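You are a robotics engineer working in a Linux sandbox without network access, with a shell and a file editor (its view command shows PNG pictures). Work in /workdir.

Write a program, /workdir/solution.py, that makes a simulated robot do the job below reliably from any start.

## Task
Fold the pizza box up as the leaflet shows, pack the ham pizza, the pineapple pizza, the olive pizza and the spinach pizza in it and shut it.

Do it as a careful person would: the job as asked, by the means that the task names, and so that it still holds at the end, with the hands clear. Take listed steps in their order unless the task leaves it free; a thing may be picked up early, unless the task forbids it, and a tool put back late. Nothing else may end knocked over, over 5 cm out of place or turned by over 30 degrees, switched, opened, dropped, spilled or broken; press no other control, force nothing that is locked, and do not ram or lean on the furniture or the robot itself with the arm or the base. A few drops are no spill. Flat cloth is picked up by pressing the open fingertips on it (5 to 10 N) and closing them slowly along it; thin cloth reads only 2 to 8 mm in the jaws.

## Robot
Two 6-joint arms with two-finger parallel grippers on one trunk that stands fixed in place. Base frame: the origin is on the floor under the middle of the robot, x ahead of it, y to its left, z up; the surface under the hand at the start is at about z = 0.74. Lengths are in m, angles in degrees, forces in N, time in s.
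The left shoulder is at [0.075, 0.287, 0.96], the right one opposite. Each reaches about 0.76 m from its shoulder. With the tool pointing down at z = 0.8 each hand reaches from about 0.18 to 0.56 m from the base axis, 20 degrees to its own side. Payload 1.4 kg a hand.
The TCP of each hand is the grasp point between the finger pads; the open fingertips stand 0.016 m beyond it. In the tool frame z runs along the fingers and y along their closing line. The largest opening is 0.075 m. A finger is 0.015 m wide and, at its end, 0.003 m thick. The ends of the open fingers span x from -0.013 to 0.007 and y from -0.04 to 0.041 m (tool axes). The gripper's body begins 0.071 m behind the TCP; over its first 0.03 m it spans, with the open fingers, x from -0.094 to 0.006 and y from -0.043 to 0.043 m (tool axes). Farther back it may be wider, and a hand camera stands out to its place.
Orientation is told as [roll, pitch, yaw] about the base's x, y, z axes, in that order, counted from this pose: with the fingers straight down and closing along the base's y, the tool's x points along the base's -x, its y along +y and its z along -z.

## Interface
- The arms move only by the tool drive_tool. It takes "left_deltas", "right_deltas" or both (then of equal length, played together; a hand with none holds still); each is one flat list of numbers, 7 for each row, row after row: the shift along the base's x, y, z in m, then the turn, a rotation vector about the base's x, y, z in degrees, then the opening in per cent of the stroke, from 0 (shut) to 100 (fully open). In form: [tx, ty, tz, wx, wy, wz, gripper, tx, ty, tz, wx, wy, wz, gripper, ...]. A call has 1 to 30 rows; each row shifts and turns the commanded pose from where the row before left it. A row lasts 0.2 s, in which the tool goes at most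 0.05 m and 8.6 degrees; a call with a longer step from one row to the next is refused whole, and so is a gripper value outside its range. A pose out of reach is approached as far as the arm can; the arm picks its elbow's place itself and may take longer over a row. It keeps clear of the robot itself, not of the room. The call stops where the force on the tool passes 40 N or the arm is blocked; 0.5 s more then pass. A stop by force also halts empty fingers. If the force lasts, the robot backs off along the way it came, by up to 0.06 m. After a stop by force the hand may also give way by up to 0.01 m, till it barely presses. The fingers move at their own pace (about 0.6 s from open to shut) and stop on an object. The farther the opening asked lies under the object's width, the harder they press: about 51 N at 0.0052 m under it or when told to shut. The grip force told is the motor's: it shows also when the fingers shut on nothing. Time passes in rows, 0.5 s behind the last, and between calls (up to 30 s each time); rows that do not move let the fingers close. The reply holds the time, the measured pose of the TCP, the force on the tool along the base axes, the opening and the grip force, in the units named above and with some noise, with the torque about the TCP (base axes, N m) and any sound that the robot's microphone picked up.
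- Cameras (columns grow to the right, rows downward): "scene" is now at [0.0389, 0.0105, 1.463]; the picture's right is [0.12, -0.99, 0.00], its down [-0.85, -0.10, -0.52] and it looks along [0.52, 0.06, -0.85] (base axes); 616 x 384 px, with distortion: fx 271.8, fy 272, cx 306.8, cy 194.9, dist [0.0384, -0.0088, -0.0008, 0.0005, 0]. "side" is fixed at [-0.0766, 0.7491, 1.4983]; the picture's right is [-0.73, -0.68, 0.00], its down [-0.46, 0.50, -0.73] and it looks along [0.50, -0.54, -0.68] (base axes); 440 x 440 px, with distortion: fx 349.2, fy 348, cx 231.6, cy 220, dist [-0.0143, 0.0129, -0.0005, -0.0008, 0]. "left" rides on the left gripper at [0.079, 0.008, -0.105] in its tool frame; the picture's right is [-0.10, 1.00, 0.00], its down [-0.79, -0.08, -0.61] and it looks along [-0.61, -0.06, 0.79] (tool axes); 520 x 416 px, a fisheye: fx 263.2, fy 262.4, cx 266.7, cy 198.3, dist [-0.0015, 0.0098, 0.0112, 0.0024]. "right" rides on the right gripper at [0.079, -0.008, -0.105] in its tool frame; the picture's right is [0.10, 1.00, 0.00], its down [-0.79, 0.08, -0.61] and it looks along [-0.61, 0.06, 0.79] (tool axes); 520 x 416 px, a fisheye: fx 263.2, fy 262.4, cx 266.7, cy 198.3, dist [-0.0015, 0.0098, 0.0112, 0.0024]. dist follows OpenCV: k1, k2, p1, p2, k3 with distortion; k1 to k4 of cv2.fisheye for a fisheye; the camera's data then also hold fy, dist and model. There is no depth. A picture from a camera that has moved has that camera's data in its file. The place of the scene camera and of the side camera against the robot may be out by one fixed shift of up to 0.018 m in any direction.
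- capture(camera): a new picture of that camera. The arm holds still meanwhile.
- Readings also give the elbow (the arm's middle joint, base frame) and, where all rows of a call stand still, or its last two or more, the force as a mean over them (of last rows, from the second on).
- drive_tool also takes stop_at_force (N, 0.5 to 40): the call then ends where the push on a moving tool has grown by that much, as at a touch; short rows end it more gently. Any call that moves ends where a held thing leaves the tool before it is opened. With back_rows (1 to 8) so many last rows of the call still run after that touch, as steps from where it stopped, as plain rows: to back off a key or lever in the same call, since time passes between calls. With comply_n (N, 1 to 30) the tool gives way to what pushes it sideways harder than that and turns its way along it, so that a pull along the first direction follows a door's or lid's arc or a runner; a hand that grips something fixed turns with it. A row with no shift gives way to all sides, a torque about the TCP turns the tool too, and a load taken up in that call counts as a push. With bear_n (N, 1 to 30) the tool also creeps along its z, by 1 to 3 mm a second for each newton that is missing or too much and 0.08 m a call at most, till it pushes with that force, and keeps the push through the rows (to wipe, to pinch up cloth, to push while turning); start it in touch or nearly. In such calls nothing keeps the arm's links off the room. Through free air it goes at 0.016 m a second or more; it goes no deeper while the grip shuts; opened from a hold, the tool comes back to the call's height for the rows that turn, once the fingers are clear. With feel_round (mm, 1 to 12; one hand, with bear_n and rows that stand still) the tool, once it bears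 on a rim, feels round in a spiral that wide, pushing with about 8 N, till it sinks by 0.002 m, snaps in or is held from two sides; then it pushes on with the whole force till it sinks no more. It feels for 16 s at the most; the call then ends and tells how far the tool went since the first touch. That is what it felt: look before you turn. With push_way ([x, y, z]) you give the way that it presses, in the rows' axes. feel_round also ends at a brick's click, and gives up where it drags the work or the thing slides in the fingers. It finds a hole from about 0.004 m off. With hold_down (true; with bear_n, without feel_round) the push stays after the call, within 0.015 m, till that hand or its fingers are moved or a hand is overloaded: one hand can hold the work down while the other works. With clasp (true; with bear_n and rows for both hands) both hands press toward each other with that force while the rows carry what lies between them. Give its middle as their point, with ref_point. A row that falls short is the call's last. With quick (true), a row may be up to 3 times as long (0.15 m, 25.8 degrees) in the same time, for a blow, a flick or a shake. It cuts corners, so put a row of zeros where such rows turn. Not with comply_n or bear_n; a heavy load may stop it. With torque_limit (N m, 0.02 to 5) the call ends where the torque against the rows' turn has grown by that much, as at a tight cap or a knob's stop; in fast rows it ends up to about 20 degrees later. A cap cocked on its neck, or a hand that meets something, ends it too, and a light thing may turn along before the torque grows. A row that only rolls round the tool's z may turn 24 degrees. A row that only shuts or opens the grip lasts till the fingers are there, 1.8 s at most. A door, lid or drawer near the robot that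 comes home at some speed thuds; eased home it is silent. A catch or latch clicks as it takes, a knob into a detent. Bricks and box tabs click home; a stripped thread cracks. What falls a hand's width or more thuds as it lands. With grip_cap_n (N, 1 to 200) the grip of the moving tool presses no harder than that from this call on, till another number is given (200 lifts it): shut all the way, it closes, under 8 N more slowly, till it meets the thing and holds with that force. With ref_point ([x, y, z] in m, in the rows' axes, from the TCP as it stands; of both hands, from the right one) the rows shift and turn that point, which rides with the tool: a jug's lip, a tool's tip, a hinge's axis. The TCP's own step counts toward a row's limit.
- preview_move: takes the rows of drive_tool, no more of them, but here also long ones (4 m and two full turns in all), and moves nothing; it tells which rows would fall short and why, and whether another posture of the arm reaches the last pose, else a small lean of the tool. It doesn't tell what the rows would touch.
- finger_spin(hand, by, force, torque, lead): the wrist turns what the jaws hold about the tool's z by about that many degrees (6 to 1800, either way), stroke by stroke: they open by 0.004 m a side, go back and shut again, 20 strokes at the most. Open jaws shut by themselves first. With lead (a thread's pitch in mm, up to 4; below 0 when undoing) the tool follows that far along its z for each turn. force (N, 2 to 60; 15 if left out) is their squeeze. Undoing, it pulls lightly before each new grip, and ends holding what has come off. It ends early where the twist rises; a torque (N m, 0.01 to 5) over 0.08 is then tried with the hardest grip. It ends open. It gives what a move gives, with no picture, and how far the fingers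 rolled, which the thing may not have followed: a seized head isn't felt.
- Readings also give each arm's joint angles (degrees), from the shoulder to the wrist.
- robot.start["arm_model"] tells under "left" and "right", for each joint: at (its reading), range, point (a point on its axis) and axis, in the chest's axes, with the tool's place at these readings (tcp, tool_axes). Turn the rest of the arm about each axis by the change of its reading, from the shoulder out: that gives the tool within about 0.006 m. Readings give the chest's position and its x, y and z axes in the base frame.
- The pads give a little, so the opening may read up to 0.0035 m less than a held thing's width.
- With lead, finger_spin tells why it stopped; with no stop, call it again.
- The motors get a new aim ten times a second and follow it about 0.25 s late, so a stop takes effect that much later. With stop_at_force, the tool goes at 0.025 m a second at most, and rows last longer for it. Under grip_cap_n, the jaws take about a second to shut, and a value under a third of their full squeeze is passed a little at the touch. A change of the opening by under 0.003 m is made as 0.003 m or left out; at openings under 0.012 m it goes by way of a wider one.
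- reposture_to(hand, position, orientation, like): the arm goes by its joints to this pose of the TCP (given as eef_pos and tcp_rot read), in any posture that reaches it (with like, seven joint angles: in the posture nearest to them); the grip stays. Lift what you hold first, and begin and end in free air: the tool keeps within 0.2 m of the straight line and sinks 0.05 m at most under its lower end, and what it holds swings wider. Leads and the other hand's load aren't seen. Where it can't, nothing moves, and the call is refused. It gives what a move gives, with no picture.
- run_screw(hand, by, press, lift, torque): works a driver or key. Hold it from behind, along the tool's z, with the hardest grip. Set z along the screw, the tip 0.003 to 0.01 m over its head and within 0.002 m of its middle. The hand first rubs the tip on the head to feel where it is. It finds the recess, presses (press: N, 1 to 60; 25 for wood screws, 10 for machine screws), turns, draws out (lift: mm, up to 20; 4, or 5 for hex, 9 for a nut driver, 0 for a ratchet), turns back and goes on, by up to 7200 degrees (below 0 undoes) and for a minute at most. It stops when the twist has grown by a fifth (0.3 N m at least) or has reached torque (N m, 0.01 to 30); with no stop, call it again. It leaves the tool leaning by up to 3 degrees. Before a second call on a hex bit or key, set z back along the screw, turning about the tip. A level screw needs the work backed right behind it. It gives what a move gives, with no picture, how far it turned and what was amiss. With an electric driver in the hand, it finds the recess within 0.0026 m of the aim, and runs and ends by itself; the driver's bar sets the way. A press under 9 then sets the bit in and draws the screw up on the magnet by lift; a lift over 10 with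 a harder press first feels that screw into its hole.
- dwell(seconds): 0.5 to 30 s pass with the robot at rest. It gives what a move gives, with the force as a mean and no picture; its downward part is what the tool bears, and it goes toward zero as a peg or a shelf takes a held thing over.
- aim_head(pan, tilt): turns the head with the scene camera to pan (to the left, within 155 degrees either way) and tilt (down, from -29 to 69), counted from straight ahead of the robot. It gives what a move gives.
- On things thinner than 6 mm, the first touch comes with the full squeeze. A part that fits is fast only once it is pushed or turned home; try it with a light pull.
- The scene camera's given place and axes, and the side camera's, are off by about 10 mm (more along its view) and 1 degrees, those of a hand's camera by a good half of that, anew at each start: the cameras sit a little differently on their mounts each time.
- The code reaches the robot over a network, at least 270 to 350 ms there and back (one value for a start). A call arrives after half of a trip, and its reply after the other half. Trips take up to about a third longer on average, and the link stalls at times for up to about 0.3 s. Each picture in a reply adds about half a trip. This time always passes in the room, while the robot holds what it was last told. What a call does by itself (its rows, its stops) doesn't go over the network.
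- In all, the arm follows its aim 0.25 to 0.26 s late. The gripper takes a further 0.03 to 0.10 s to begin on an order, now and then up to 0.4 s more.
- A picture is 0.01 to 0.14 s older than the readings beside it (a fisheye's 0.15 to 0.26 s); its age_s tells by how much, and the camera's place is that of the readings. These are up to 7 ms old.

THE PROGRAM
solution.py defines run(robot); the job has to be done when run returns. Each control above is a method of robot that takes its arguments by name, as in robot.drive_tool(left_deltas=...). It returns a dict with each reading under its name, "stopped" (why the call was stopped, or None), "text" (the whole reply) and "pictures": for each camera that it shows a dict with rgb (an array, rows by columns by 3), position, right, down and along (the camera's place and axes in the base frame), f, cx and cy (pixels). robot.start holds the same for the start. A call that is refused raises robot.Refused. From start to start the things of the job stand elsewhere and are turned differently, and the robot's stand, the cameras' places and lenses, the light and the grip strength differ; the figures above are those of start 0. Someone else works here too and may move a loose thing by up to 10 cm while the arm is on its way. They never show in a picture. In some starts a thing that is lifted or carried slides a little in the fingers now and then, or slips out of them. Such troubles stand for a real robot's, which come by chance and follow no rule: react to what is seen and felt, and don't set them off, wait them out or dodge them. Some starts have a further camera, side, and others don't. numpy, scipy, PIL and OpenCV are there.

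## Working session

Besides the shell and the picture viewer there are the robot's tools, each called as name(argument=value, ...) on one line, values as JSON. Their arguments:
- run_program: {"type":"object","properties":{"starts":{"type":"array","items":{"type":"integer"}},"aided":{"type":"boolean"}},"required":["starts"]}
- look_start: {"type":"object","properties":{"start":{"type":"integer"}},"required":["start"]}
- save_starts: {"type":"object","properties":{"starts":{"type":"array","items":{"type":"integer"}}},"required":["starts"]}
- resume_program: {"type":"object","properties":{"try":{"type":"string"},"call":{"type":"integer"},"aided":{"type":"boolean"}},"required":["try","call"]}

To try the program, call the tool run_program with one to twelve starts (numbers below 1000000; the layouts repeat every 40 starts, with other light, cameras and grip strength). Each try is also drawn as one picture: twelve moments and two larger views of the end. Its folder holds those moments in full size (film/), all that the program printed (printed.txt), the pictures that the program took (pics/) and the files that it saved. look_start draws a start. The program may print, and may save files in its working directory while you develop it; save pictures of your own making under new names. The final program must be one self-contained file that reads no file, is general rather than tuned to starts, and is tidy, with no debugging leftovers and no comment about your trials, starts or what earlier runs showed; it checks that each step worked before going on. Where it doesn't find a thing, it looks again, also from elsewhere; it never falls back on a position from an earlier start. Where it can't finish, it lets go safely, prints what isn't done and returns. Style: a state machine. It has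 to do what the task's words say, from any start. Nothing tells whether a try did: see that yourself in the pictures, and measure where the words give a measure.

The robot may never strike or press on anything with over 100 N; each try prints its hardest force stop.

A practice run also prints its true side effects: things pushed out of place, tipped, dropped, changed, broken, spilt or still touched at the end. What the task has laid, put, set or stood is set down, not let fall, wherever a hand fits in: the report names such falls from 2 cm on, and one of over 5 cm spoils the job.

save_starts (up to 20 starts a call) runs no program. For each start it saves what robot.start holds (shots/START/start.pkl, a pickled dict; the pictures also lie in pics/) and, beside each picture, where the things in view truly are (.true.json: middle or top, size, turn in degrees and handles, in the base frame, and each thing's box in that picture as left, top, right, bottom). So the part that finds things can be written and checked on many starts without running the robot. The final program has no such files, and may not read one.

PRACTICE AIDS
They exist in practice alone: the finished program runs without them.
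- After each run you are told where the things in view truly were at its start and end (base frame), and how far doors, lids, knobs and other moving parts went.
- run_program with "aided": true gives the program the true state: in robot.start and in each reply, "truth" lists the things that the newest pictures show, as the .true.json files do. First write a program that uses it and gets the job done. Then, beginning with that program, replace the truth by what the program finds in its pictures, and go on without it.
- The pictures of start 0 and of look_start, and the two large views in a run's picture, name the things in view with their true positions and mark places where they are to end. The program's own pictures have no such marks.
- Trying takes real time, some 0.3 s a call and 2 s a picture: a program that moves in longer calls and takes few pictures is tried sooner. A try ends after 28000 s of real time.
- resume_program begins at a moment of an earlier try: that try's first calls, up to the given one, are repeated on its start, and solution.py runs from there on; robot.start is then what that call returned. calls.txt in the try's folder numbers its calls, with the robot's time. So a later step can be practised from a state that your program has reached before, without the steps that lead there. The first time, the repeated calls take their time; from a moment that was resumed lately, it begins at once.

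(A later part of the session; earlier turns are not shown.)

```bash
cd /workdir && cat fin/d_scene.py fin/e_motion.py src/dev3.py build.sh; cat tools/show.sh tools/brief.sh
```

```text
# ---------------------------------------------------------------- things on the table

BOARD, BOARD_TOP = 190.0, 10.0
PIZZA_RADIUS, PIZZA_TOP, SAUCE_RADIUS, SAUCE_TOP = 26.0, 18.0, 20.5, 13.0
LEAFLET = (193.0, 420.0, 265.0)
LEAFLET_SLOPE = 0.55


class Plan:
    """A layer of a picture seen from straight above, on a level plane."""

    def __init__(self, picture, layer, low, high, height, cell):
        self.low, self.cell = np.array(low, float), cell
        xs, ys = (np.arange(a, b, cell) for a, b in zip(low, high))
        pixels = picture.project(np.stack(np.meshgrid(xs, ys, TABLE + height, indexing='ij'), -1)[:, :, 0])
        self.values = np.where(picture.sample(picture.clear, pixels) > 0.99, picture.sample(layer, pixels), np.nan)

    def beside(self, offset):
        """The plan's values at that offset from each cell."""
        shift = np.float32([(1, 0, offset[1] / self.cell), (0, 1, offset[0] / self.cell)])
        return cv2.warpAffine(self.values, shift, self.values.shape[::-1], None, cv2.WARP_INVERSE_MAP | cv2.INTER_LINEAR, 0, np.nan)

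    def peak(self, scores):
        """The place of the highest score, and that score."""
        cell = np.unravel_index(scores.argmax(), scores.shape)
        near = np.argwhere(scores > scores[cell] - 0.03)
        near = near[np.abs(near - cell).max(1) < 4]
        return self.low + self.cell * near.mean(0), scores[cell]

    def outline(self, edges, contrast, headings):
        """Where an outline lies whose inside is higher by the contrast: x, y, heading and a score up to 1."""
        best = vec(0, 0, 0), -1.0
        for heading in headings:
            turn, scores = yaw(heading), 0
            for point, inward in edges:
                step = self.beside(turn @ (point + 7 * inward)) - self.beside(turn @ (point - 7 * inward))
                scores = scores + np.nan_to_num(np.clip(step / contrast, -1, 1))
            place, score = self.peak(scores / len(edges))
            if score > best[1]:
                best = vec(*place, heading), score
        return best


def edges_along(*corners):
    """Points along a line of corners that runs counter-clockwise, each with the way inward."""
    edges = []
    for a, b in zip(corners, corners[1:]):
        a, b = vec(*a, 0), vec(*b, 0)
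        count = max(round(np.linalg.norm(b - a) / 24), 1)
        edges += [(a + (b - a) * (k + 0.5) / count, unit(np.cross(UP, b - a))) for k in range(count)]
    return edges


def find_box(picture, belief):
    """Where the silhouette of the box, as it is folded now, stands out from the wood."""
    origin, axes = belief.frame()
    mask = np.zeros((500, 500), np.uint8)
    for outline, turn, shift in zip(BLANK.outlines, *BLANK.pose(origin, axes, belief.state[FOLDS])[:2]):
        rays = outline @ turn.T + shift - picture.eye
        shadow = (picture.eye - rays * (picture.eye[2] - TABLE - CARD) / rays[:, 2:] - origin) @ axes
        cv2.fillConvexPoly(mask, np.int32(shadow[:, :2] / 2 + 200.5), 1)
    mask = cv2.morphologyEx(mask, cv2.MORPH_CLOSE, np.ones((5, 5), np.uint8))
    contour = max(cv2.findContours(mask, cv2.RETR_EXTERNAL, cv2.CHAIN_APPROX_SIMPLE)[0], key=len)
    corners = 2.0 * (cv2.approxPolyDP(contour, 2.5, True)[::-1, 0] - 200)
    plan = Plan(picture, -picture.hue, (50, -350), (950, 650), CARD, 5)
    return plan.outline(edges_along(*corners, corners[0]), 0.04, range(-60, 61, 3))


def find_board(picture):
    plan = Plan(picture, picture.hue, (100, -550), (800, 300), BOARD_TOP, 4)
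    return plan.outline(edges_along(*BOARD / 2 * vec((-1, -1), (1, -1), (1, 1), (-1, 1), (-1, -1))), 0.08, range(-45, 45, 3))


def find_leaflet(picture):
    """The leaflet is told by the right front corner of its white foot."""
    plan = Plan(picture, -picture.warmth, (250, 50), (950, 800), 2, 5)
    return plan.outline(edges_along((0, 220), (0, 0), (LEAFLET[0] - 20, 0)), 0.35, range(-30, 41, 3))


def find_pizzas(picture, low, high, base):
    """Pizzas that lie at a height, told by their dark rings of sauce: places and scores, the best first."""
    green, warmth = (Plan(picture, layer, low, high, base + SAUCE_TOP, 1.5) for layer in (picture.colour[..., 1], picture.warmth))
    scores, bearings = 0, range(0, 360, 12)
    for bearing in bearings:
        way = vec(cos(bearing), sin(bearing))
        ring = (green.beside(way * (SAUCE_RADIUS + 3.5)) + green.beside(way * (SAUCE_RADIUS - 4.5))) / 2 - green.beside(way * SAUCE_RADIUS)
        scores = scores + np.nan_to_num(np.clip(ring / 0.2, -0.5, 1) * (warmth.beside(way * SAUCE_RADIUS) > 0.7)) / len(bearings)
    found = []
    for _ in range(6):
        place, score = green.peak(scores)
        found.append((place, score))
        cv2.circle(scores, np.int32((place - low) / green.cell)[::-1], int(1.6 * PIZZA_RADIUS / green.cell), -1, -1)
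    return found


# ---------------------------------------------------------------- poses and the room for them

FULL_GRIP = 200
TIP, PADS, PALM_EDGE = (-1, 16), (-1, 12), (-90, -71)
IN_ROOM, ON_TABLE = (np.zeros(3), np.eye(3)), table_frame(0, 0, 0)

# Slices through the hand and its camera: z, least and greatest x, half width, share of the opening added to it.
SLICES = [(16, -6, 5, 3, 0.5), (-2, -20, 6, 8, 0.5), (-20, -36, 6, 16, 0.5), (-38, -50, 6, 22, 0.5), (-55, -66, 6, 27, 0.5),
          (-72, -94, 6, 27, 0.5), (-72, -94, 6, 43, 0), (-101, -94, 6, 45, 0), (-135, -76, -12, 30, 0),
          (-175, -76, -12, 30, 0), (-215, -76, -12, 30, 0), (-96, 68, 104, 20, 0), (-125, 60, 104, 20, 0)]
HAND = np.array([(x, side * half, z) for z, *ends, half, _ in SLICES for x in ends for side in (-1, 1)], float)
JAWS = np.array([(0, side * share, 0) for *_, share in SLICES for _ in range(2) for side in (-1, 1)])


@dataclass
class Pose:
    """Where a spot of the hand is to be, how the tool is turned from straight down, and what it does there."""
    place: np.ndarray
    turn: np.ndarray = field(default_factory=lambda: np.eye(3))
    gap: float = 0.0
    finger: float = 0.0  # the spot lies on the finger at -1 or 1, or between them
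    push: np.ndarray = field(default_factory=lambda: np.zeros(3))
    spot: tuple = TIP
    speed: float = 150.0
    grip: bool = False  # the jaws are told to shut, and the gap is what they should meet
    cap: float = FULL_GRIP
    hold: float = 0.0  # seconds

    @property
    def tool(self):
        return self.turn @ DOWN

    @property
    def point(self):
        return vec(self.spot[0], self.finger * self.gap / 2, self.spot[1])

    def but(self, **changes):
        return replace(self, **changes)

    def moved(self, shift, **changes):
        return self.but(place=self.place + shift, **changes)

    def free(self, shift, **changes):
        """The same pose, shifted, with nothing pressed or held."""
        return self.moved(shift, **{'push': np.zeros(3), 'speed': 150.0, 'grip': False, 'cap': FULL_GRIP, 'hold': 0.0, **changes})

    def within(self, frame):
        origin, axes = frame
        return self.but(place=origin + axes @ self.place, turn=axes @ self.turn, push=axes @ self.push)


def block(frame, low, high):
    """A solid, as the normals and offsets of its faces."""
    origin, axes = frame
    normals = np.r_[axes.T, -axes.T]
    return normals, np.r_[high, np.negative(low)] + normals @ origin


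def clearance(points, solids):
    """How far the nearest of some points is from the nearest solid."""
    return np.min([(points @ normals.T - offsets).max(-1).min(-1) for normals, offsets in solids], 0)


STAND = block(ON_TABLE, (-999, -999, -999), (160, 999, 108))


class Arm:
    """Turns wanted poses into rows, allowing for the joints' offsets, friction and give."""

    def __init__(self, name, start, belief):
        self.name, self.belief, self.side = name, belief, 1 if name == 'left' else -1
        self.chain = Chain(start['arm_model'][name], np.array(start['chest position']))
        self.limits = self.chain.limits + [[1], [-1]]
        self.read(start)
        self.relax()

    def read(self, reply):
        tool = Rotation.from_euler('xyz', reply[self.name + '_tcp_rot'], degrees=True).as_matrix() @ DOWN
        self.measured = 1000 * np.array(reply[self.name + '_eef_pos']), tool
        self.read_joints = self.chain.inverse(*self.measured, np.array(reply[self.name + '_joint angles'])[JOINTS])[0]
        self.width, self.moment = 1000 * reply[self.name + '_width'], 1000 * np.array(reply[self.name + '_moment'])

    def relax(self):
        """Take the pose that the arm is in as the wanted one."""
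        self.sent, self.wanted, self.lead, self.trim = self.measured, self.read_joints, np.zeros(6), np.zeros(6)
        place, tool, _ = self.chain.forward(self.joints, Pose(UP).point)
        self.want = Pose(place, tool @ DOWN, self.width)

    @property
    def offset(self):
        return self.belief.state[OFFSET[self.name]]

    @property
    def joints(self):
        return self.read_joints + self.offset

    def place(self, **changes):
        """Where the wanted pose's spot is."""
        return self.chain.forward(self.joints, self.want.but(gap=self.width, **changes).point)[0]

    def solve(self, places, tools, points, guess=None):
        """The joint readings for poses, within the joints' ranges, and by how much they miss."""
        joints, miss = self.chain.inverse(places, tools, guess if guess is None else guess + self.offset, points, self.limits + self.offset)
        return joints - self.offset, miss

    def give(self, readings, points, pushes):
        """How much farther the joints have to be sent to exert a force."""
        rates = self.chain.forward(readings + self.offset, points)[2][..., :3, :]
        return turned(np.swapaxes(rates, -1, -2), pushes) / STIFFNESS

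    def room(self, readings, gaps, solids, give=0):
        """The least of the hand's distances from the solids and the stand, and of the joints' from their stops."""
        hand = HAND + np.asarray(gaps)[..., None, None] * JAWS
        (place, tool, _), (aim, aim_tool, _) = self.chain.forward(readings + self.offset), self.chain.forward(readings + give)
        stops = np.min([bound for joints in (readings, readings + give) for bound in (joints - self.limits[0], self.limits[1] - joints)], (0, -1))
        return np.min([clearance(place[..., None, :] + hand @ np.swapaxes(tool, -1, -2), solids),
                       clearance(aim[..., None, :] + hand @ np.swapaxes(aim_tool, -1, -2), [STAND]),
                       3 * stops, 140 - np.linalg.norm(aim - self.chain.forward(readings)[0], axis=-1)], 0)

    def room_for(self, poses, frames, solids):
        """The room that the tightest of some poses leaves, in each of many frames."""
        origins, axes = (part[:, None] for part in frames)
        places, tools, points, pushes, gaps = (np.array([getattr(pose, name) for pose in poses]) for name in ('place', 'tool', 'point', 'push', 'gap'))
        readings, miss = self.solve(origins + turned(axes, places), axes @ tools, points)
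        return (self.room(readings, gaps, solids, self.give(readings, points, turned(axes, pushes))) - miss).min(1)

    def aim(self, readings, gap, give=0):
        readings = readings + self.trim
        self.lead, self.wanted = np.clip(self.lead + (readings - self.wanted) / 0.15, -1, 1), readings
        self.last_aim = *self.chain.forward(np.clip(readings + SAG + FRICTION * self.lead + give, *self.limits))[:2], gap
        return self.last_aim

    def toward(self, goal):
        """Aims, one for each row, that take the wanted pose straight to a goal."""
        old, self.want, aims = self.want, goal, []
        if old.cap < FULL_GRIP <= goal.cap:
            old = old.but(gap=self.width)
        twist = turn_of(goal.turn @ old.turn.T)
        count = 1 + int(max(np.linalg.norm(goal.place - old.place) / (0.2 * goal.speed), np.linalg.norm(twist) / 7,
                            np.linalg.norm(goal.push - old.push) / 5, abs(goal.gap - old.gap) / 20))
        for share in np.arange(1, count + 1) / count:
            place, point, push, gap = ((1 - share) * getattr(old, name) + share * getattr(goal, name) for name in ('place', 'point', 'push', 'gap'))
            readings = self.solve(place, rotation(share * twist) @ old.tool, point, self.wanted)[0]
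            aims.append(self.aim(readings, 0 if goal.grip else gap, self.give(readings, point, push)))
        return aims + aims[-1:] * round(goal.hold / 0.2)

    def route(self, goal, solids):
        """Aims that take the hand over or round the solids to a goal, by the joints."""
        home, best = vec(300, 170 * self.side), None
        heights, pulls = np.array([(height, pull) for height in (0, 110, 150, 200, 250) for pull in (0, 0.6)]).T
        stations = [np.tile(self.wanted, (len(heights), 1))]
        for pose, share in ((self.want, 0), (self.want, 1), (goal, 1), (goal, 0)):
            places = np.c_[pose.place[:2] + share * pulls[:, None] * (home - pose.place[:2]), np.maximum(pose.place[2], TABLE + heights)]
            stations.append(self.solve(places, np.tile(pose.tool, (len(places), 1, 1)), pose.point)[0])
        stations.append(np.tile(self.solve(goal.place, goal.tool, goal.point)[0], (len(heights), 1)))
        for way in np.swapaxes(stations, 0, 1):
            places, _, _ = self.chain.forward(way)
            times = np.maximum(np.linalg.norm(np.diff(places, axis=0), axis=1) / (0.28 * goal.speed), np.abs(np.diff(way, axis=0)).max(1) / 7)
            path = np.concatenate([np.linspace(a, b, int(time + 1.9))[1:] for a, b, time in zip(way, way[1:], times)] + [way[-1:]])
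            cost = len(path) + np.sum(np.maximum(30 - self.room(path, np.full(len(path), goal.gap), solids), 0) ** 2) / 40
            if best is None or cost < best[0]:
                best = cost, path
        self.want, self.trim = goal, np.zeros(6)
        aims = [self.aim(readings, 0 if goal.grip else goal.gap) for readings in best[1]]
        return aims + aims[-1:] * round(goal.hold / 0.2)

    def correct(self, limit):
        """Send the joints on by what they lag behind, up to some degrees in all."""
        wanted = self.solve(self.want.place, self.want.tool, self.want.point, self.wanted)[0]
        self.trim = np.clip(self.trim + wanted - self.read_joints, -limit, limit)

    def rows(self, aims):
        """Rows for drive_tool, and the aim that each of them serves."""
        rows, owners = [], []
        for k, (place, tool, gap) in enumerate(aims):
            shift, twist = place - self.sent[0], turn_of(tool @ self.sent[1].T)
            count = 1 + int(max(np.linalg.norm(shift) / 49, np.linalg.norm(twist) / 8.5))
            rows += [[*shift / count / 1000, *twist / count, np.clip(100 * gap / OPEN, 0, 100)]] * count
            owners += [k] * count
            self.sent = place, tool
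        return np.array(rows), owners


# ================================================================ DEV ONLY
import pickle, glob, time, traceback
np.set_printoptions(precision=1, suppress=True, linewidth=200)
TN = {'left lid wing': 'left wing', 'right lid wing': 'right wing', 'lid flap': 'flap'}
AB = {n: {'lid': 'lid', 'flap': 'flap'}.get(n, ''.join(w[0] for w in n.split())) for n in NAMES}
fi = lambda v: ' '.join('%d' % round(x) for x in v)

class Tap:
    def __init__(s, robot, job): s.r, s.job, s.n, s.start, s.Refused = robot, job, 0, robot.start, robot.Refused
    def __getattr__(s, name):
        def call(**k):
            s.n += 1; r = getattr(s.r, name)(**k); s.job.see(r); return r
        return call

class Dev(Job):
    def __init__(s, robot):
        s.joints = []; s.T, s.shown, s.f, s.cks, s.looks, s.clock = {}, None, open('dev.txt', 'w'), [], [], 0
        tap = Tap(robot, s); ck = None
        if 'arm_model' not in robot.start or robot.start['clock'] > 0:
            st = robot.start; key = np.r_[st['clock'] * 20, st['left_joint angles'], st['right_joint angles']]
            all_ = [c for f in sorted(glob.glob('/workdir/runs/*/ck.pkl')) for c in pickle.load(open(f, 'rb'))]
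            ck = min(all_, key=lambda c: np.abs(c['key'] - key).sum()); print('resume', ck['state'], ck['n'], np.abs(ck['key'] - key).sum().round(1))
            tap.start = {**ck['start'], **{k: v for k, v in st.items() if k != 'arm_model'}}; tap.n = ck['n']
        super().__init__(tap)
        s.start = {k: v for k, v in tap.start.items() if k != 'pictures'}
        if ck:
            s.belief.state, s.belief.spread = ck['belief']; s.T = ck['T']; s.state = State[ck['state']]
            s.__dict__.update(ck['job'])
            for h, a in s.arms.items():
                a.__dict__.update(ck['arms'][h]); a.want = Pose(**a.want)
        s.see(robot.start)
    def see(s, r):
        for t in r.get('truth', []) or []:
            n = t['name'].replace('pizza box ', ''); s.T[TN.get(n, n)] = t
        if 'left_eef_pos' in r: s.last = r; s.clock = r['clock']
    def truth(s):
        t = s.T.get('pizza box')
        if not t: return s.belief.state[:17].copy()
        return np.r_[1000 * np.array(t['centre'][:2]), (t['yaw'] + 270) % 360 - 180, [s.T[n]['now'] if n in s.T else 0 for n in NAMES[1:]]]
    def log(s, *a): print(s.robot.n, *a, file=s.f, flush=True)
    def angles(s, v, old=None): return ' '.join('%s=%d' % (AB[n], round(a)) for k, (n, a) in enumerate(zip(NAMES[1:], v[3:])) if abs(a - (0 if old is None else old[3 + k])) > 1.6)
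    def send(s, arm, rows, cap):
        n = s.clicks; trouble = super().send(arm, rows, cap); s.extra = (trouble[:110] if trouble else '') + ' CLICK' * (s.clicks > n)
        if s.extra: s.log('!!', s.extra)
        return trouble
    def show(s, tag, arm):
        tr = s.truth(); o, A = table_frame(*tr[:3]); r = s.last; h = arm.name
        if s.shown is None: s.shown = np.zeros(17)
        ch = s.angles(tr, s.shown); box = fi(tr[:3]) if np.abs(tr[:3] - s.shown[:3]).max() > 1.5 else ''
        m = np.abs(tr - s.shown) > 1.6; m[:3] = bool(box); s.shown[m] = tr[m]
        s.log(tag, '%s[%s] e[%s] F[%s] w%.0f/%.0f |' % (h[0].upper(), fi((arm.place() - o) @ A), fi((arm.place() - arm.want.place) @ A), fi(-np.array(r[h + '_wrist_force']) @ A), arm.width, r[h + '_grasp_force']), box, ch)
    def do(s, arm, poses, frame=None):
        frame = frame or s.belief.frame()
        for _, g in groupby(poses, lambda p: p.cap):
            g = list(g); cut = [k + 1 for k, p in enumerate(g[:-1]) if p.hold >= SPLIT]
            for a, b in zip([0] + cut, cut + [len(g)]):
                super().do(arm, g[a:b], frame); s.show('do', arm)
    def travel(s, arm, pose, frame=None):
        super().travel(arm, pose, frame); s.show('go', arm)
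    def picture(s, arm=None, view=None, frame=None):
        p = super().picture(arm, view, frame); p.n = s.robot.n; p.truth = s.truth(); return p
    def study(s, pictures, panel=None, angles=(None,), moved=4):
        picture = pictures[-1]
        s.looks.append(dict(pics=[dict(n=p.n, cam=p.name, joints=p.joints) for p in pictures], n=picture.n, belief=(s.belief.state.copy(), s.belief.spread.copy()), panel=panel, angles=list(angles), moved=moved, truth=picture.truth))
        t = time.process_time(); fit = super().study(pictures, panel, angles, moved); t = time.process_time() - t
        e = s.belief.state[:17] - picture.truth
        s.log('SEE', picture.n, picture.name, panel or '', 'FAIL' if not fit else 'sh %.2f' % fit.share() + (' %.2f a=%d' % (fit.share(panel), s.belief[panel]) if panel else ''), 'err', e[:3], ' '.join('%s%+d' % (AB[n], round(x)) for n, x in zip(NAMES[1:], e[3:]) if abs(x) > 3), '%.1fs' % t)
        return fit
    def level(s, flap):
        r = super().level(flap); s.log('LEVEL %.1f %.2f' % (r, 0.5 - s.left.moment @ s.belief.frame()[1] @ np.cross(UP, flap.out) / (flap.force * s.left.width))); return r
    def drive(s, arm, aims, cap):
        super().drive(arm, aims, cap)
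        s.joints.append(dict(n=s.robot.n, h=arm.name, wanted=arm.wanted.copy(), trim=arm.trim.copy(), lead=arm.lead.copy(), read=arm.read_joints.copy(), sent=arm.chain.inverse(*arm.sent, arm.wanted)[0], push=arm.want.push.copy(), z=arm.want.place[2] - TABLE, rows=len(aims)))
    def calibrate(s, arm):
        super().calibrate(arm); s.log('offset', arm.name, arm.offset, s.belief.state[MOUNT[arm.name]])
    def checkpoint(s):
        s.robot.dwell(seconds=0.5); r = s.last
        s.cks.append(dict(key=np.r_[r['clock'] * 20, r['left_joint angles'], r['right_joint angles']], n=s.robot.n, state=s.state.name, start=s.start, T=dict(s.T),
            belief=(s.belief.state.copy(), s.belief.spread.copy()), job={k: pickle.loads(pickle.dumps(getattr(s, k))) for k in KEEP},
            arms={h: {**{k: np.copy(getattr(a, k)) for k in ('wanted', 'lead', 'trim')}, 'sent': a.sent, 'last_aim': getattr(a, 'last_aim', None), 'want': dict(a.want.__dict__)} for h, a in s.arms.items()}))
        s.save(); s.log('CHECKPOINT', s.state.name)
    def save(s):
        pickle.dump(s.joints, open('joints.pkl', 'wb')); pickle.dump(s.cks, open('ck.pkl', 'wb')); pickle.dump((s.start, s.looks), open('looks.pkl', 'wb'))
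    def arrange(s, ways, later=()):
        s.checkpoint(); w = super().arrange(ways, later)
        s.log('ARRANGE', type(w).__name__, getattr(w, 'panel', ''), [w is x for x in ways].index(True), 'room %d' % s.room(w.needs())[0]); return w
    def carry(s, placing, grip):
        s.log('CARRY', placing, grip.place); super().carry(placing, grip)
    def step(s):
        old = s.state; super().step(); tr = s.truth()
        if old is not s.state:
            line = '%s %ds [%s] %s' % (old.name, s.clock, fi(tr[:3]), s.angles(tr, getattr(s, 'told', None))); s.told = tr; print(line); s.log('==', line)
        if s.setbacks[s.state] >= MAX_SETBACKS and SKIP and s.state.name != STOP_AFTER:
            s.log('SKIP', s.state.name); print('SKIP', s.state.name); s.belief.reset(np.arange(17), tr, [6, 6, 2] + [2] * 14); s.state = list(State)[list(State).index(s.state) + 1]
        if old.name == STOP_AFTER and old is not s.state or s.setbacks[s.state] >= MAX_SETBACKS:
            s.checkpoint(); raise SystemExit
    def free_hands(s):
        s.log('SETBACK'); print('  at call', s.robot.n, s.angles(s.truth())); super().free_hands()

def run(robot):
    job = Dev(robot)
    try:
        job.run()
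    except SystemExit:
        pass
    finally:
        job.save()
SKIP = True
KEEP = ('things', 'board', 'packed')
#!/bin/bash
# build.sh STOP_AFTER MAX_SETBACKS SPLIT   (no arguments: the final program)
cd /workdir; cat fin/[a-h]_*.py > solution.py
if [ -n "$1" ]; then cat src/dev3.py >> solution.py; echo "STOP_AFTER, MAX_SETBACKS, SPLIT = '$1', ${2:-2}, ${3:-5}" >> solution.py; [ -f exp3.py ] && cat exp3.py >> solution.py; fi
python3 -m py_compile solution.py && wc -l solution.py
#!/bin/bash
# show.sh RUN FROM TO [go]
awk -v a=$2 -v b=$3 '$1>=a && $1<=b' /workdir/runs/$1/dev.txt | if [ -z "$4" ]; then grep -v " go "; else cat; fi | sed 's/SEE [0-9]*/SEE/; s/ [0-9.]*s$//; s/  */ /g; s/(the readings.*//; s/the force on the tool passed its limit at//' | cut -c1-120
#!/bin/bash
# brief.sh RUN : log without travel lines
grep -v " go \|LEVEL" /workdir/runs/$1/dev.txt | sed 's/SEE [0-9]*/SEE/; s/ [0-9.]*s$//; s/  */ /g' | cut -c1-${2:-110}
```

```bash
cd /workdir && for s in 0 26; do echo "=== $s"; grep -n "CHECKPOINT\|==\|SETBACK\|SKIP\|CARRY" runs/070_start$s/dev.txt | cut -d: -f2- | cut -c1-150; done
```

```text
=== 0
23 == SURVEY 43s [373 142 -2] 
24 CHECKPOINT SIDES
86 CHECKPOINT SIDES
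86 CARRY [340. 180. -20.] [35. 94. 28.]
158 == SIDES 319s [341 178 -19] ls=87 rs=87 lfe=-9 rfe=-7 lbe=-9 rbe=-7
159 CHECKPOINT SECOND_HAND
159 CARRY [320. 220. -30.] [35. 94. 28.]
183 == SECOND_HAND 369s [317 215 -29] 
184 CHECKPOINT EARS
216 CHECKPOINT EARS
216 CARRY [340. 220. -20.] [35. 94. 28.]
260 CHECKPOINT EARS
260 CARRY [440. 140.   0.] [35. 94. 28.]
316 CHECKPOINT EARS
348 == EARS 769s [436 135 0] lfe=89 rfe=86 lbe=96 rbe=93
350 CHECKPOINT INNER_WALL
436 == INNER_WALL 954s [483 156 8] lfe=85 wt=3 iw=89
437 CHECKPOINT FRONT_WALL
437 CARRY [420. 140.  10.] [35. 94. 28.]
477 SETBACK
486 CHECKPOINT FRONT_WALL
486 CARRY [420.  20.  10.] [35. 94. 28.]
526 SETBACK
528 SKIP FRONT_WALL
529 CHECKPOINT LID_EDGES
529 CARRY [200.  80.  10.] [35. 94. 28.]
590 CHECKPOINT LID_EDGES
590 CARRY [200. 100.  10.] [35. 94. 28.]
651 CHECKPOINT LID_EDGES
700 == LID_EDGES 1533s [187 87 15] lfe=88 fw=52 wt=29 iw=87 lw=94 rw=84 flap=76
701 CHECKPOINT BACK_WALL
701 CARRY [320.  80.  10.] [45. 94. 28.]
718 SETBACK
723 CHECKPOINT BACK_WALL
=== 26
23 == SURVEY 42s [379 200 -16] 
24 CHECKPOINT SIDES
86 CHECKPOINT SIDES
147 == SIDES 300s [383 200 -16] ls=86 rs=87 lfe=-8 rfe=-9 lbe=-8 rbe=-10
148 CHECKPOINT SECOND_HAND
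148 CARRY [320. 220. -30.] [35. 94. 28.]
172 == SECOND_HAND 347s [330 218 -30] 
173 CHECKPOINT EARS
173 CARRY [320. 220. -30.] [35. 94. 28.]
242 CHECKPOINT EARS
275 CHECKPOINT EARS
275 CARRY [440. 120.   0.] [35. 94. 28.]
320 CHECKPOINT EARS
352 == EARS 789s [441 112 -2] lfe=84 rfe=60 lbe=94 rbe=98
354 CHECKPOINT INNER_WALL
414 == INNER_WALL 910s [447 112 -2] lfe=80 wt=5 iw=78
415 CHECKPOINT FRONT_WALL
415 CARRY [400. 140.   0.] [35. 94. 28.]
440 SETBACK
448 CHECKPOINT FRONT_WALL
470 SETBACK
475 SKIP FRONT_WALL
476 CHECKPOINT LID_EDGES
586 SETBACK
592 CHECKPOINT LID_EDGES
627 CHECKPOINT LID_EDGES
634 SETBACK
636 SKIP LID_EDGES
637 CHECKPOINT BACK_WALL
637 CARRY [340. 120.  30.] [35. 94. 28.]
666 SETBACK
671 CHECKPOINT BACK_WALL
689 SETBACK
690 SKIP BACK_WALL
691 CHECKPOINT PACK
711 CHECKPOINT PACK
728 CHECKPOINT PACK
745 CHECKPOINT PACK
761 == PACK 1646s [300 182 15] rs=30 lfe=83 rbe=95 fw=37 iw=80 lw=73
763 CHECKPOINT SHUT
769 SETBACK
777 CHECKPOINT SHUT
777 CARRY [320. 160.  20.] [35. 94. 28.]
804 == SHUT 1751s [320 152 17] rs=38 fw=31 iw=70
805 CHECKPOINT DONE
```

```bash
cd /workdir && tools/show.sh 070_start0 437 530; echo; tools/show.sh 070_start26 415 476
```

```text
437 CHECKPOINT FRONT_WALL
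437 CARRY [420. 140. 10.] [35. 94. 28.]
440 SEE left sh 0.95 err [4.2 8.6 1.1] ls+4 lfe+5 lw+5
442 do L[37 103 28] e[-2 0 0] F[-2 1 -1] w40/0 | 
443 do L[40 102 27] e[2 0 -1] F[-10 3 2] w9/0 | 
444 do L[41 99 28] e[0 1 0] F[-9 1 0] w3/22 | 415 135 10 ls=89
445 do L[50 97 94] e[9 -1 1] F[1 -1 3] w27/0 | 
448 SEE left sh 0.95 err [5.7 4.2 0.5] lfe+5 lw+5
448 ARRANGE FrontWall 0 room 28
451 SEE left sh 0.87 err [2.9 3.3 0.6] ls+4 lw+5
453 do R[9 -42 14] e[0 0 2] F[12 5 -1] w0/37 | 
454 do R[9 -41 -3] e[0 -4 -6] F[-1 1 -15] w0/37 | rs=83
456 do L[-144 16 27] e[-2 3 0] F[-1 0 -3] w40/0 | 
457 do L[-108 10 57] e[-1 -4 -2] F[11 -2 0] w3/17 | fw=30 wt=5 iw=100
458 do L[-127 9 50] e[1 -5 5] F[-4 1 1] w3/17 | fw=14 wt=4 iw=93
459 do L[-165 15 33] e[-5 2 3] F[-4 1 2] w75/0 | iw=89
460 do L[-155 12 9] e[1 -1 3] F[-5 3 4] w75/0 | 
461 do L[-137 7 7] e[-2 -7 0] F[7 -3 -2] w75/0 | fw=10
462 do L[-133 7 20] e[-6 -6 2] F[0 4 2] w75/0 | fw=23
463 do L[-130 7 24] e[-11 -1 -3] F[1 4 1] w75/0 | 420 138 8 fw=27
464 do L[-128 7 24] e[-16 5 -8] F[4 4 2] w75/0 | 428 141 5 fw=29
465 do L[-112 10 25] e[-8 7 -8] F[7 0 -6] w75/0 | 432 141 4 fw=44
466 do L[-110 11 23] e[-13 7 -9] F[5 -1 -6] w75/0 | 434 141 4 
467 do L[-102 11 23] e[-7 8 -7] F[11 0 -2] w75/0 | fw=49
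468 !! stopped in row 4 (left hand): the held thing left the tool; the commanded pose is now the measured one
470 do L[-103 10 23] e[-5 12 -7] F[3 -2 -4] w52/2 | 437 144 2 ls=87
471 do L[-103 9 23] e[-6 10 -7] F[2 -1 6] w47/29 | wt=-2 iw=100
472 do L[-104 9 22] e[-7 8 -7] F[-1 0 7] w47/28 | fw=53 wt=0 iw=102
473 do L[-104 8 22] e[-8 6 -6] F[5 -4 0] w47/28 | 436 142 3 fw=57 wt=2 iw=104
474 do L[-102 8 23] e[-6 4 -3] F[6 -5 0] w47/27 | rfe=90 fw=63
475 do L[-98 7 24] e[-2 4 0] F[7 -4 0] w47/28 | lfe=87 rfe=100 fw=71
476 do L[-94 7 26] e[1 2 4] F[7 -4 -1] w47/26 | 434 141 5 rfe=111 fw=80
477 do L[-95 8 25] e[0 2 3] F[1 0 -4] w47/40 | rs=84
477 SETBACK
478 do L[-82 14 112] e[-6 -9 -3] F[2 1 2] w67/0 | rfe=86 fw=42 iw=90
480 do R[-1 -69 6] e[-38 -39 -79] F[-11 -5 3] w0/37 | 407 104 6 rs=78 fw=40
485 SEE scene sh 0.78 err [12.5 5.3 1.9] ls+3 rs+16 fw-19 lw+5
486 CHECKPOINT FRONT_WALL
486 CARRY [420. 20. 10.] [35. 94. 28.]
489 SEE left sh 0.82 err [9.9 4.7 1.6] ls+3 rs+17 fw-18 lw+4
491 do L[41 102 36] e[-1 4 8] F[-7 8 0] w40/0 | 
492 do L[39 98 22] e[-5 3 -6] F[-3 4 -1] w3/16 | 436 -118 10 ls=92
493 do L[36 100 27] e[-3 2 -1] F[-7 5 2] w3/22 | 415 16 9 ls=87
494 do L[45 95 94] e[4 -2 1] F[1 0 3] w27/0 | 
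497 SEE left sh 0.87 err [7. 1.8 0.7] rs+14 rbe+3 fw-18 lw+5
497 ARRANGE FrontWall 0 room 37
500 SEE left sh 0.76 err [4.1 1.4 0.5] rs+13 rbe+3 fw-18 iw+4 lw+5
502 do R[12 -40 16] e[2 4 4] F[-1 1 -1] w0/37 | 
503 do R[8 -45 -4] e[-2 -6 -7] F[4 1 -17] w0/36 | 
505 do L[-156 17 14] e[-2 6 6] F[-1 1 -4] w75/0 | fw=38
506 do L[-125 9 20] e[8 -3 14] F[3 -4 -1] w75/0 | 
507 do L[-118 10 26] e[7 -2 8] F[-4 4 2] w75/0 | fw=44
508 do L[-108 10 35] e[5 -2 8] F[-2 5 3] w75/0 | fw=56
509 do L[-100 11 39] e[0 -1 6] F[0 5 3] w75/0 | fw=64
510 do L[-95 11 39] e[-1 -1 6] F[3 0 -4] w75/0 | rfe=88 fw=72 iw=87
511 do L[-90 11 38] e[-1 -1 5] F[4 0 -4] w75/0 | rs=72 rfe=97 fw=82 iw=84
512 do L[-84 11 38] e[4 -1 8] F[8 -4 -4] w75/0 | rs=74 lfe=90 rfe=108 fw=90 iw=82
513 do L[-87 9 36] e[4 -1 6] F[2 0 -4] w50/1 | 418 17 9 rfe=94 fw=86
514 do L[-85 9 37] e[4 -2 7] F[3 0 4] w44/0 | rs=76 rfe=97 fw=90
515 do L[-85 8 39] e[4 -2 10] F[3 -2 0] w35/2 | rs=79 rfe=90 wt=4 iw=95
516 do L[-84 8 37] e[5 -1 9] F[4 -2 -5] w29/6 | rs=82 wt=6 iw=109
517 do L[-83 8 39] e[5 -1 13] F[7 -6 -9] w25/13 | wt=9 iw=114
518 do L[-83 9 39] e[5 -2 15] F[7 -6 -9] w21/26 | rs=84 wt=15 iw=118
519 do L[-83 9 40] e[5 -3 18] F[6 -6 -7] w18/25 | wt=22 iw=122
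520 do L[-82 8 40] e[6 -3 18] F[6 -7 -8] w12/48 | rs=86 wt=31 iw=127
521 do L[-73 18 22] e[9 -31 19] F[1 5 -11] w23/4 | wt=29
522 do R[16 -87 83] e[7 2 -2] F[1 0 3] w0/36 | 418 19 8 wt=34 iw=125
524 !! stopped in row 6 (left hand): the held thing left the tool; the commanded pose is now the measured one
525 !! stopped in row 8 (left hand): the held thing left the tool; the commanded pose is now the measured one
526 !! stopped in row 14 (left hand): the arm was blocked (hand on something outside); the commanded pose is now the 
526 SETBACK
527 do L[-66 24 87] e[2 -4 -15] F[1 -4 3] w34/4 | 406 13 11 rbe=92 fw=87 iw=108 bw=-2
528 SKIP FRONT_WALL
529 CHECKPOINT LID_EDGES
529 CARRY [200. 80. 10.] [35. 94. 28.]

415 CHECKPOINT FRONT_WALL
415 CARRY [400. 140. 0.] [35. 94. 28.]
418 SEE left sh 0.90 err [-2.3 17.6 1.7] rfe+32 iw+6
420 do L[33 116 19] e[4 4 -9] F[0 0 -2] w40/0 | 
421 do L[30 111 22] e[1 -1 -6] F[-9 0 2] w16/0 | 
422 do L[30 108 23] e[-1 -3 -5] F[-8 1 2] w2/20 | 400 124 -2 ls=90
423 do L[37 108 91] e[5 -4 -2] F[1 0 2] w27/0 | ls=87
426 SEE left sh 0.91 err [-1.3 15.9 1.4] rfe+32 iw+6
426 ARRANGE FrontWall 0 room 20
429 SEE left sh 0.86 err [-5.8 11.7 1.6] rfe+33 iw+5
431 do R[2 -36 12] e[2 -2 0] F[7 6 -3] w0/45 | 
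432 do R[0 -32 -1] e[0 -4 -4] F[5 4 -17] w0/45 | rs=84
434 do L[-148 21 16] e[3 2 -10] F[-1 -1 -3] w40/0 | 
435 do L[-111 13 66] e[6 -7 7] F[11 0 0] w2/34 | rs=74 rfe=66 fw=36 wt=7 iw=92
436 do L[-135 13 54] e[3 -7 9] F[-2 2 0] w2/34 | rfe=60 fw=12
437 do L[-159 11 32] e[10 -5 2] F[-6 2 2] w75/0 | wt=5 iw=78
438 do L[-171 17 4] e[-5 1 -3] F[-2 0 -4] w75/0 | 
439 do L[-169 18 3] e[-24 1 -4] F[13 -4 -16] w75/0 | 
440 !! stopped in row 3 (right hand):  40 N 
440 SETBACK
441 do L[-116 26 115] e[10 -9 6] F[2 1 2] w75/0 | 406 124 -3 fw=16
443 do R[0 -50 89] e[0 1 -2] F[2 0 2] w0/0 | 
447 SEE scene sh 0.88 err [-2.8 16.1 1.7] rs+11 rfe+34 iw+5
448 CHECKPOINT FRONT_WALL
448 ARRANGE FrontWall 0 room 18
451 SEE left sh 0.83 err [-7.7 12.5 2.3] rs+10 rfe+31 iw+7
453 do R[-8 -35 16] e[-7 -3 4] F[6 6 -3] w0/45 | 
454 do R[-2 -34 -1] e[0 -6 -4] F[4 6 -20] w0/44 | 
455 do L[-171 23 5] e[-2 5 1] F[-1 -2 -4] w75/0 | 
456 do L[-147 16 8] e[0 -3 2] F[7 -2 -2] w75/0 | 
457 do L[-142 17 19] e[-4 -2 1] F[-3 3 3] w75/0 | fw=26
458 do L[-138 16 25] e[-11 -1 -2] F[0 3 2] w75/1 | fw=32
459 do L[-133 20 25] e[-15 6 -8] F[1 2 0] w75/0 | 411 126 -5 rs=71 rfe=63 fw=36
460 do L[-114 23 28] e[-6 7 -5] F[4 -1 -5] w75/1 | ls=84 lfe=84 rfe=74 fw=53
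461 do L[-113 24 23] e[-10 7 -9] F[4 0 -4] w75/1 | rfe=71 fw=49
462 do L[-113 24 22] e[-10 8 -8] F[3 0 -1] w75/0 | 
463 do L[-113 22 23] e[-9 9 -7] F[0 -1 -1] w52/2 | 413 128 -6 rbe=96
464 do L[-114 24 22] e[-9 9 -8] F[5 0 3] w45/27 | wt=-1 iw=91
465 do L[-115 23 21] e[-11 8 -8] F[3 -1 0] w45/26 | rfe=73 fw=51 wt=2
466 do L[-114 22 22] e[-9 7 -6] F[8 -3 -2] w45/26 | rfe=78 fw=58
467 do L[-111 22 23] e[-7 7 -3] F[8 -3 0] w45/26 | rfe=87 fw=64
468 do L[-109 21 24] e[-5 7 0] F[8 -3 -3] w45/27 | lfe=86 rfe=98 fw=71
469 do L[-106 21 25] e[-2 6 3] F[7 -4 -3] w45/26 | rs=73 rfe=108 fw=78
470 do L[-108 20 25] e[-4 5 3] F[0 -2 -8] w45/34 | iw=93
470 SETBACK
471 do L[-93 24 108] e[-4 -12 -7] F[2 1 2] w65/0 | lfe=84 rfe=68 fw=40 iw=79
473 do R[-11 -69 12] e[-30 -44 -73] F[-5 -6 2] w0/45 | 389 97 -2 rs=72 rfe=65 fw=38
475 SKIP FRONT_WALL
476 CHECKPOINT LID_EDGES
476 ARRANGE Flap left wing 0 room 4
```

```bash
cd /workdir && awk '$1>=484 && $1<=495' runs/070_start0/dev.txt | cut -c1-150; grep -n "^49[0-3]" runs/070_start0/calls.txt | cut -c1-260; tail -30 runs/070_start0/printed.txt | cut -c1-200
```

```text
485 SEE 485 scene  sh 0.78 err [12.5  5.3  1.9] ls+3 rs+16 fw-19 lw+5 0.4s
486 CHECKPOINT FRONT_WALL
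486 CARRY [420.  20.  10.] [35. 94. 28.]
487 go L[37 84 118] e[-9 16 5] F[3 -3 -2] w75/0 |  
489 SEE 489 left  sh 0.82 err [9.9 4.7 1.6] ls+3 rs+17 fw-18 lw+4 0.3s
490 go L[40 105 84] e[-3 7 1] F[4 -3 0] w40/0 |  
491 do L[41 102 36] e[-1 4 8] F[-7 8 0] w40/0 |  
492 do L[39 98 22] e[-5 3 -6] F[-3 4 -1] w3/16 | 436 -118 10 ls=92
493 do L[36 100 27] e[-3 2 -1] F[-7 5 2] w3/22 | 415 16 9 ls=87
494 do L[45 95 94] e[4 -2 1] F[1 0 3] w27/0 |  
495 go L[40 72 121] e[-1 4 8] F[8 -7 2] w75/0 |  
490:490 1075.8 s drive_tool
491:491 1077.4 s drive_tool
492:492 1079.8 s drive_tool
493:493 1082.7 s drive_tool
                   ~~~~~~~~~~~~^^
  File "solution.py", line 1273, in step
    self.state = getattr(self, self.state.name.lower())()
                 ~~~~~~~~~~~~~~~~~~~~~~~~~~~~~~~~~~~~~~^^
  File "solution.py", line 1447, in back_wall
    back = self.arrange([BackWall()], [slots(*SLOT_PLACES[0]), slots(*SLOT_PLACES[-1])])
  File "solution.py", line 1626, in arrange
    s.checkpoint(); w = super().arrange(ways, later)
                        ~~~~~~~~~~~~~~~^^^^^^^^^^^^^
  File "solution.py", line 1212, in arrange
    better, placing, grip = self.best_placing(ways, later)
                            ~~~~~~~~~~~~~~~~~^^^^^^^^^^^^^
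  File "solution.py", line 1201, in best_placing
    handles = [np.minimum(self.room({'left': [grip]}, placings), self.room({'left': [grip]}, solids=lid)) + 6 for grip in grips]
                          ~~~~~~~~~^^^^^^^^^^^^^^^^^^^^^^^^^^^^
  File "solution.py", line 1186, in room
    return np.min([self.arms[hand].room_for(poses, frames, [*self.things.values(), *solids]) for hand, poses in needs.items()], 0)
                   ~~~~~~~~~~~~~~~~~~~~~~~~^^^^^^^^^^^^^^^^^^^^^^^^^^^^^^^^^^^^^^^^^^^^^^^^^
  File "solution.py", line 709, in room_for
    readings, miss = self.solve(origins + turned(axes, places), axes @ tools, points)
                     ~~~~~~~~~~^^^^^^^^^^^^^^^^^^^^^^^^^^^^^^^^^^^^^^^^^^^^^^^^^^^^^^
  File "solution.py", line 688, in solve
    joints, miss = self.chain.inverse(places, tools, guess if guess is None else guess + self.offset, points, self.limits + self.offset)
                   ~~~~~~~~~~~~~~~~~~^^^^^^^^^^^^^^^^^^^^^^^^^^^^^^^^^^^^^^^^^^^^^^^^^^^^^^^^^^^^^^^^^^^^^^^^^^^^^^^^^^^^^^^^^^^^^^^^^^^
  File "solution.py", line 120, in inverse
    if np.abs(error).max() < 0.05:
       ~~~~~~~~~~~~~~~~~^^
    return umr_maximum(a, axis, None, out, keepdims, initial, where)
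ValueError: zero-size array to reduction operation maximum which has no identity
```

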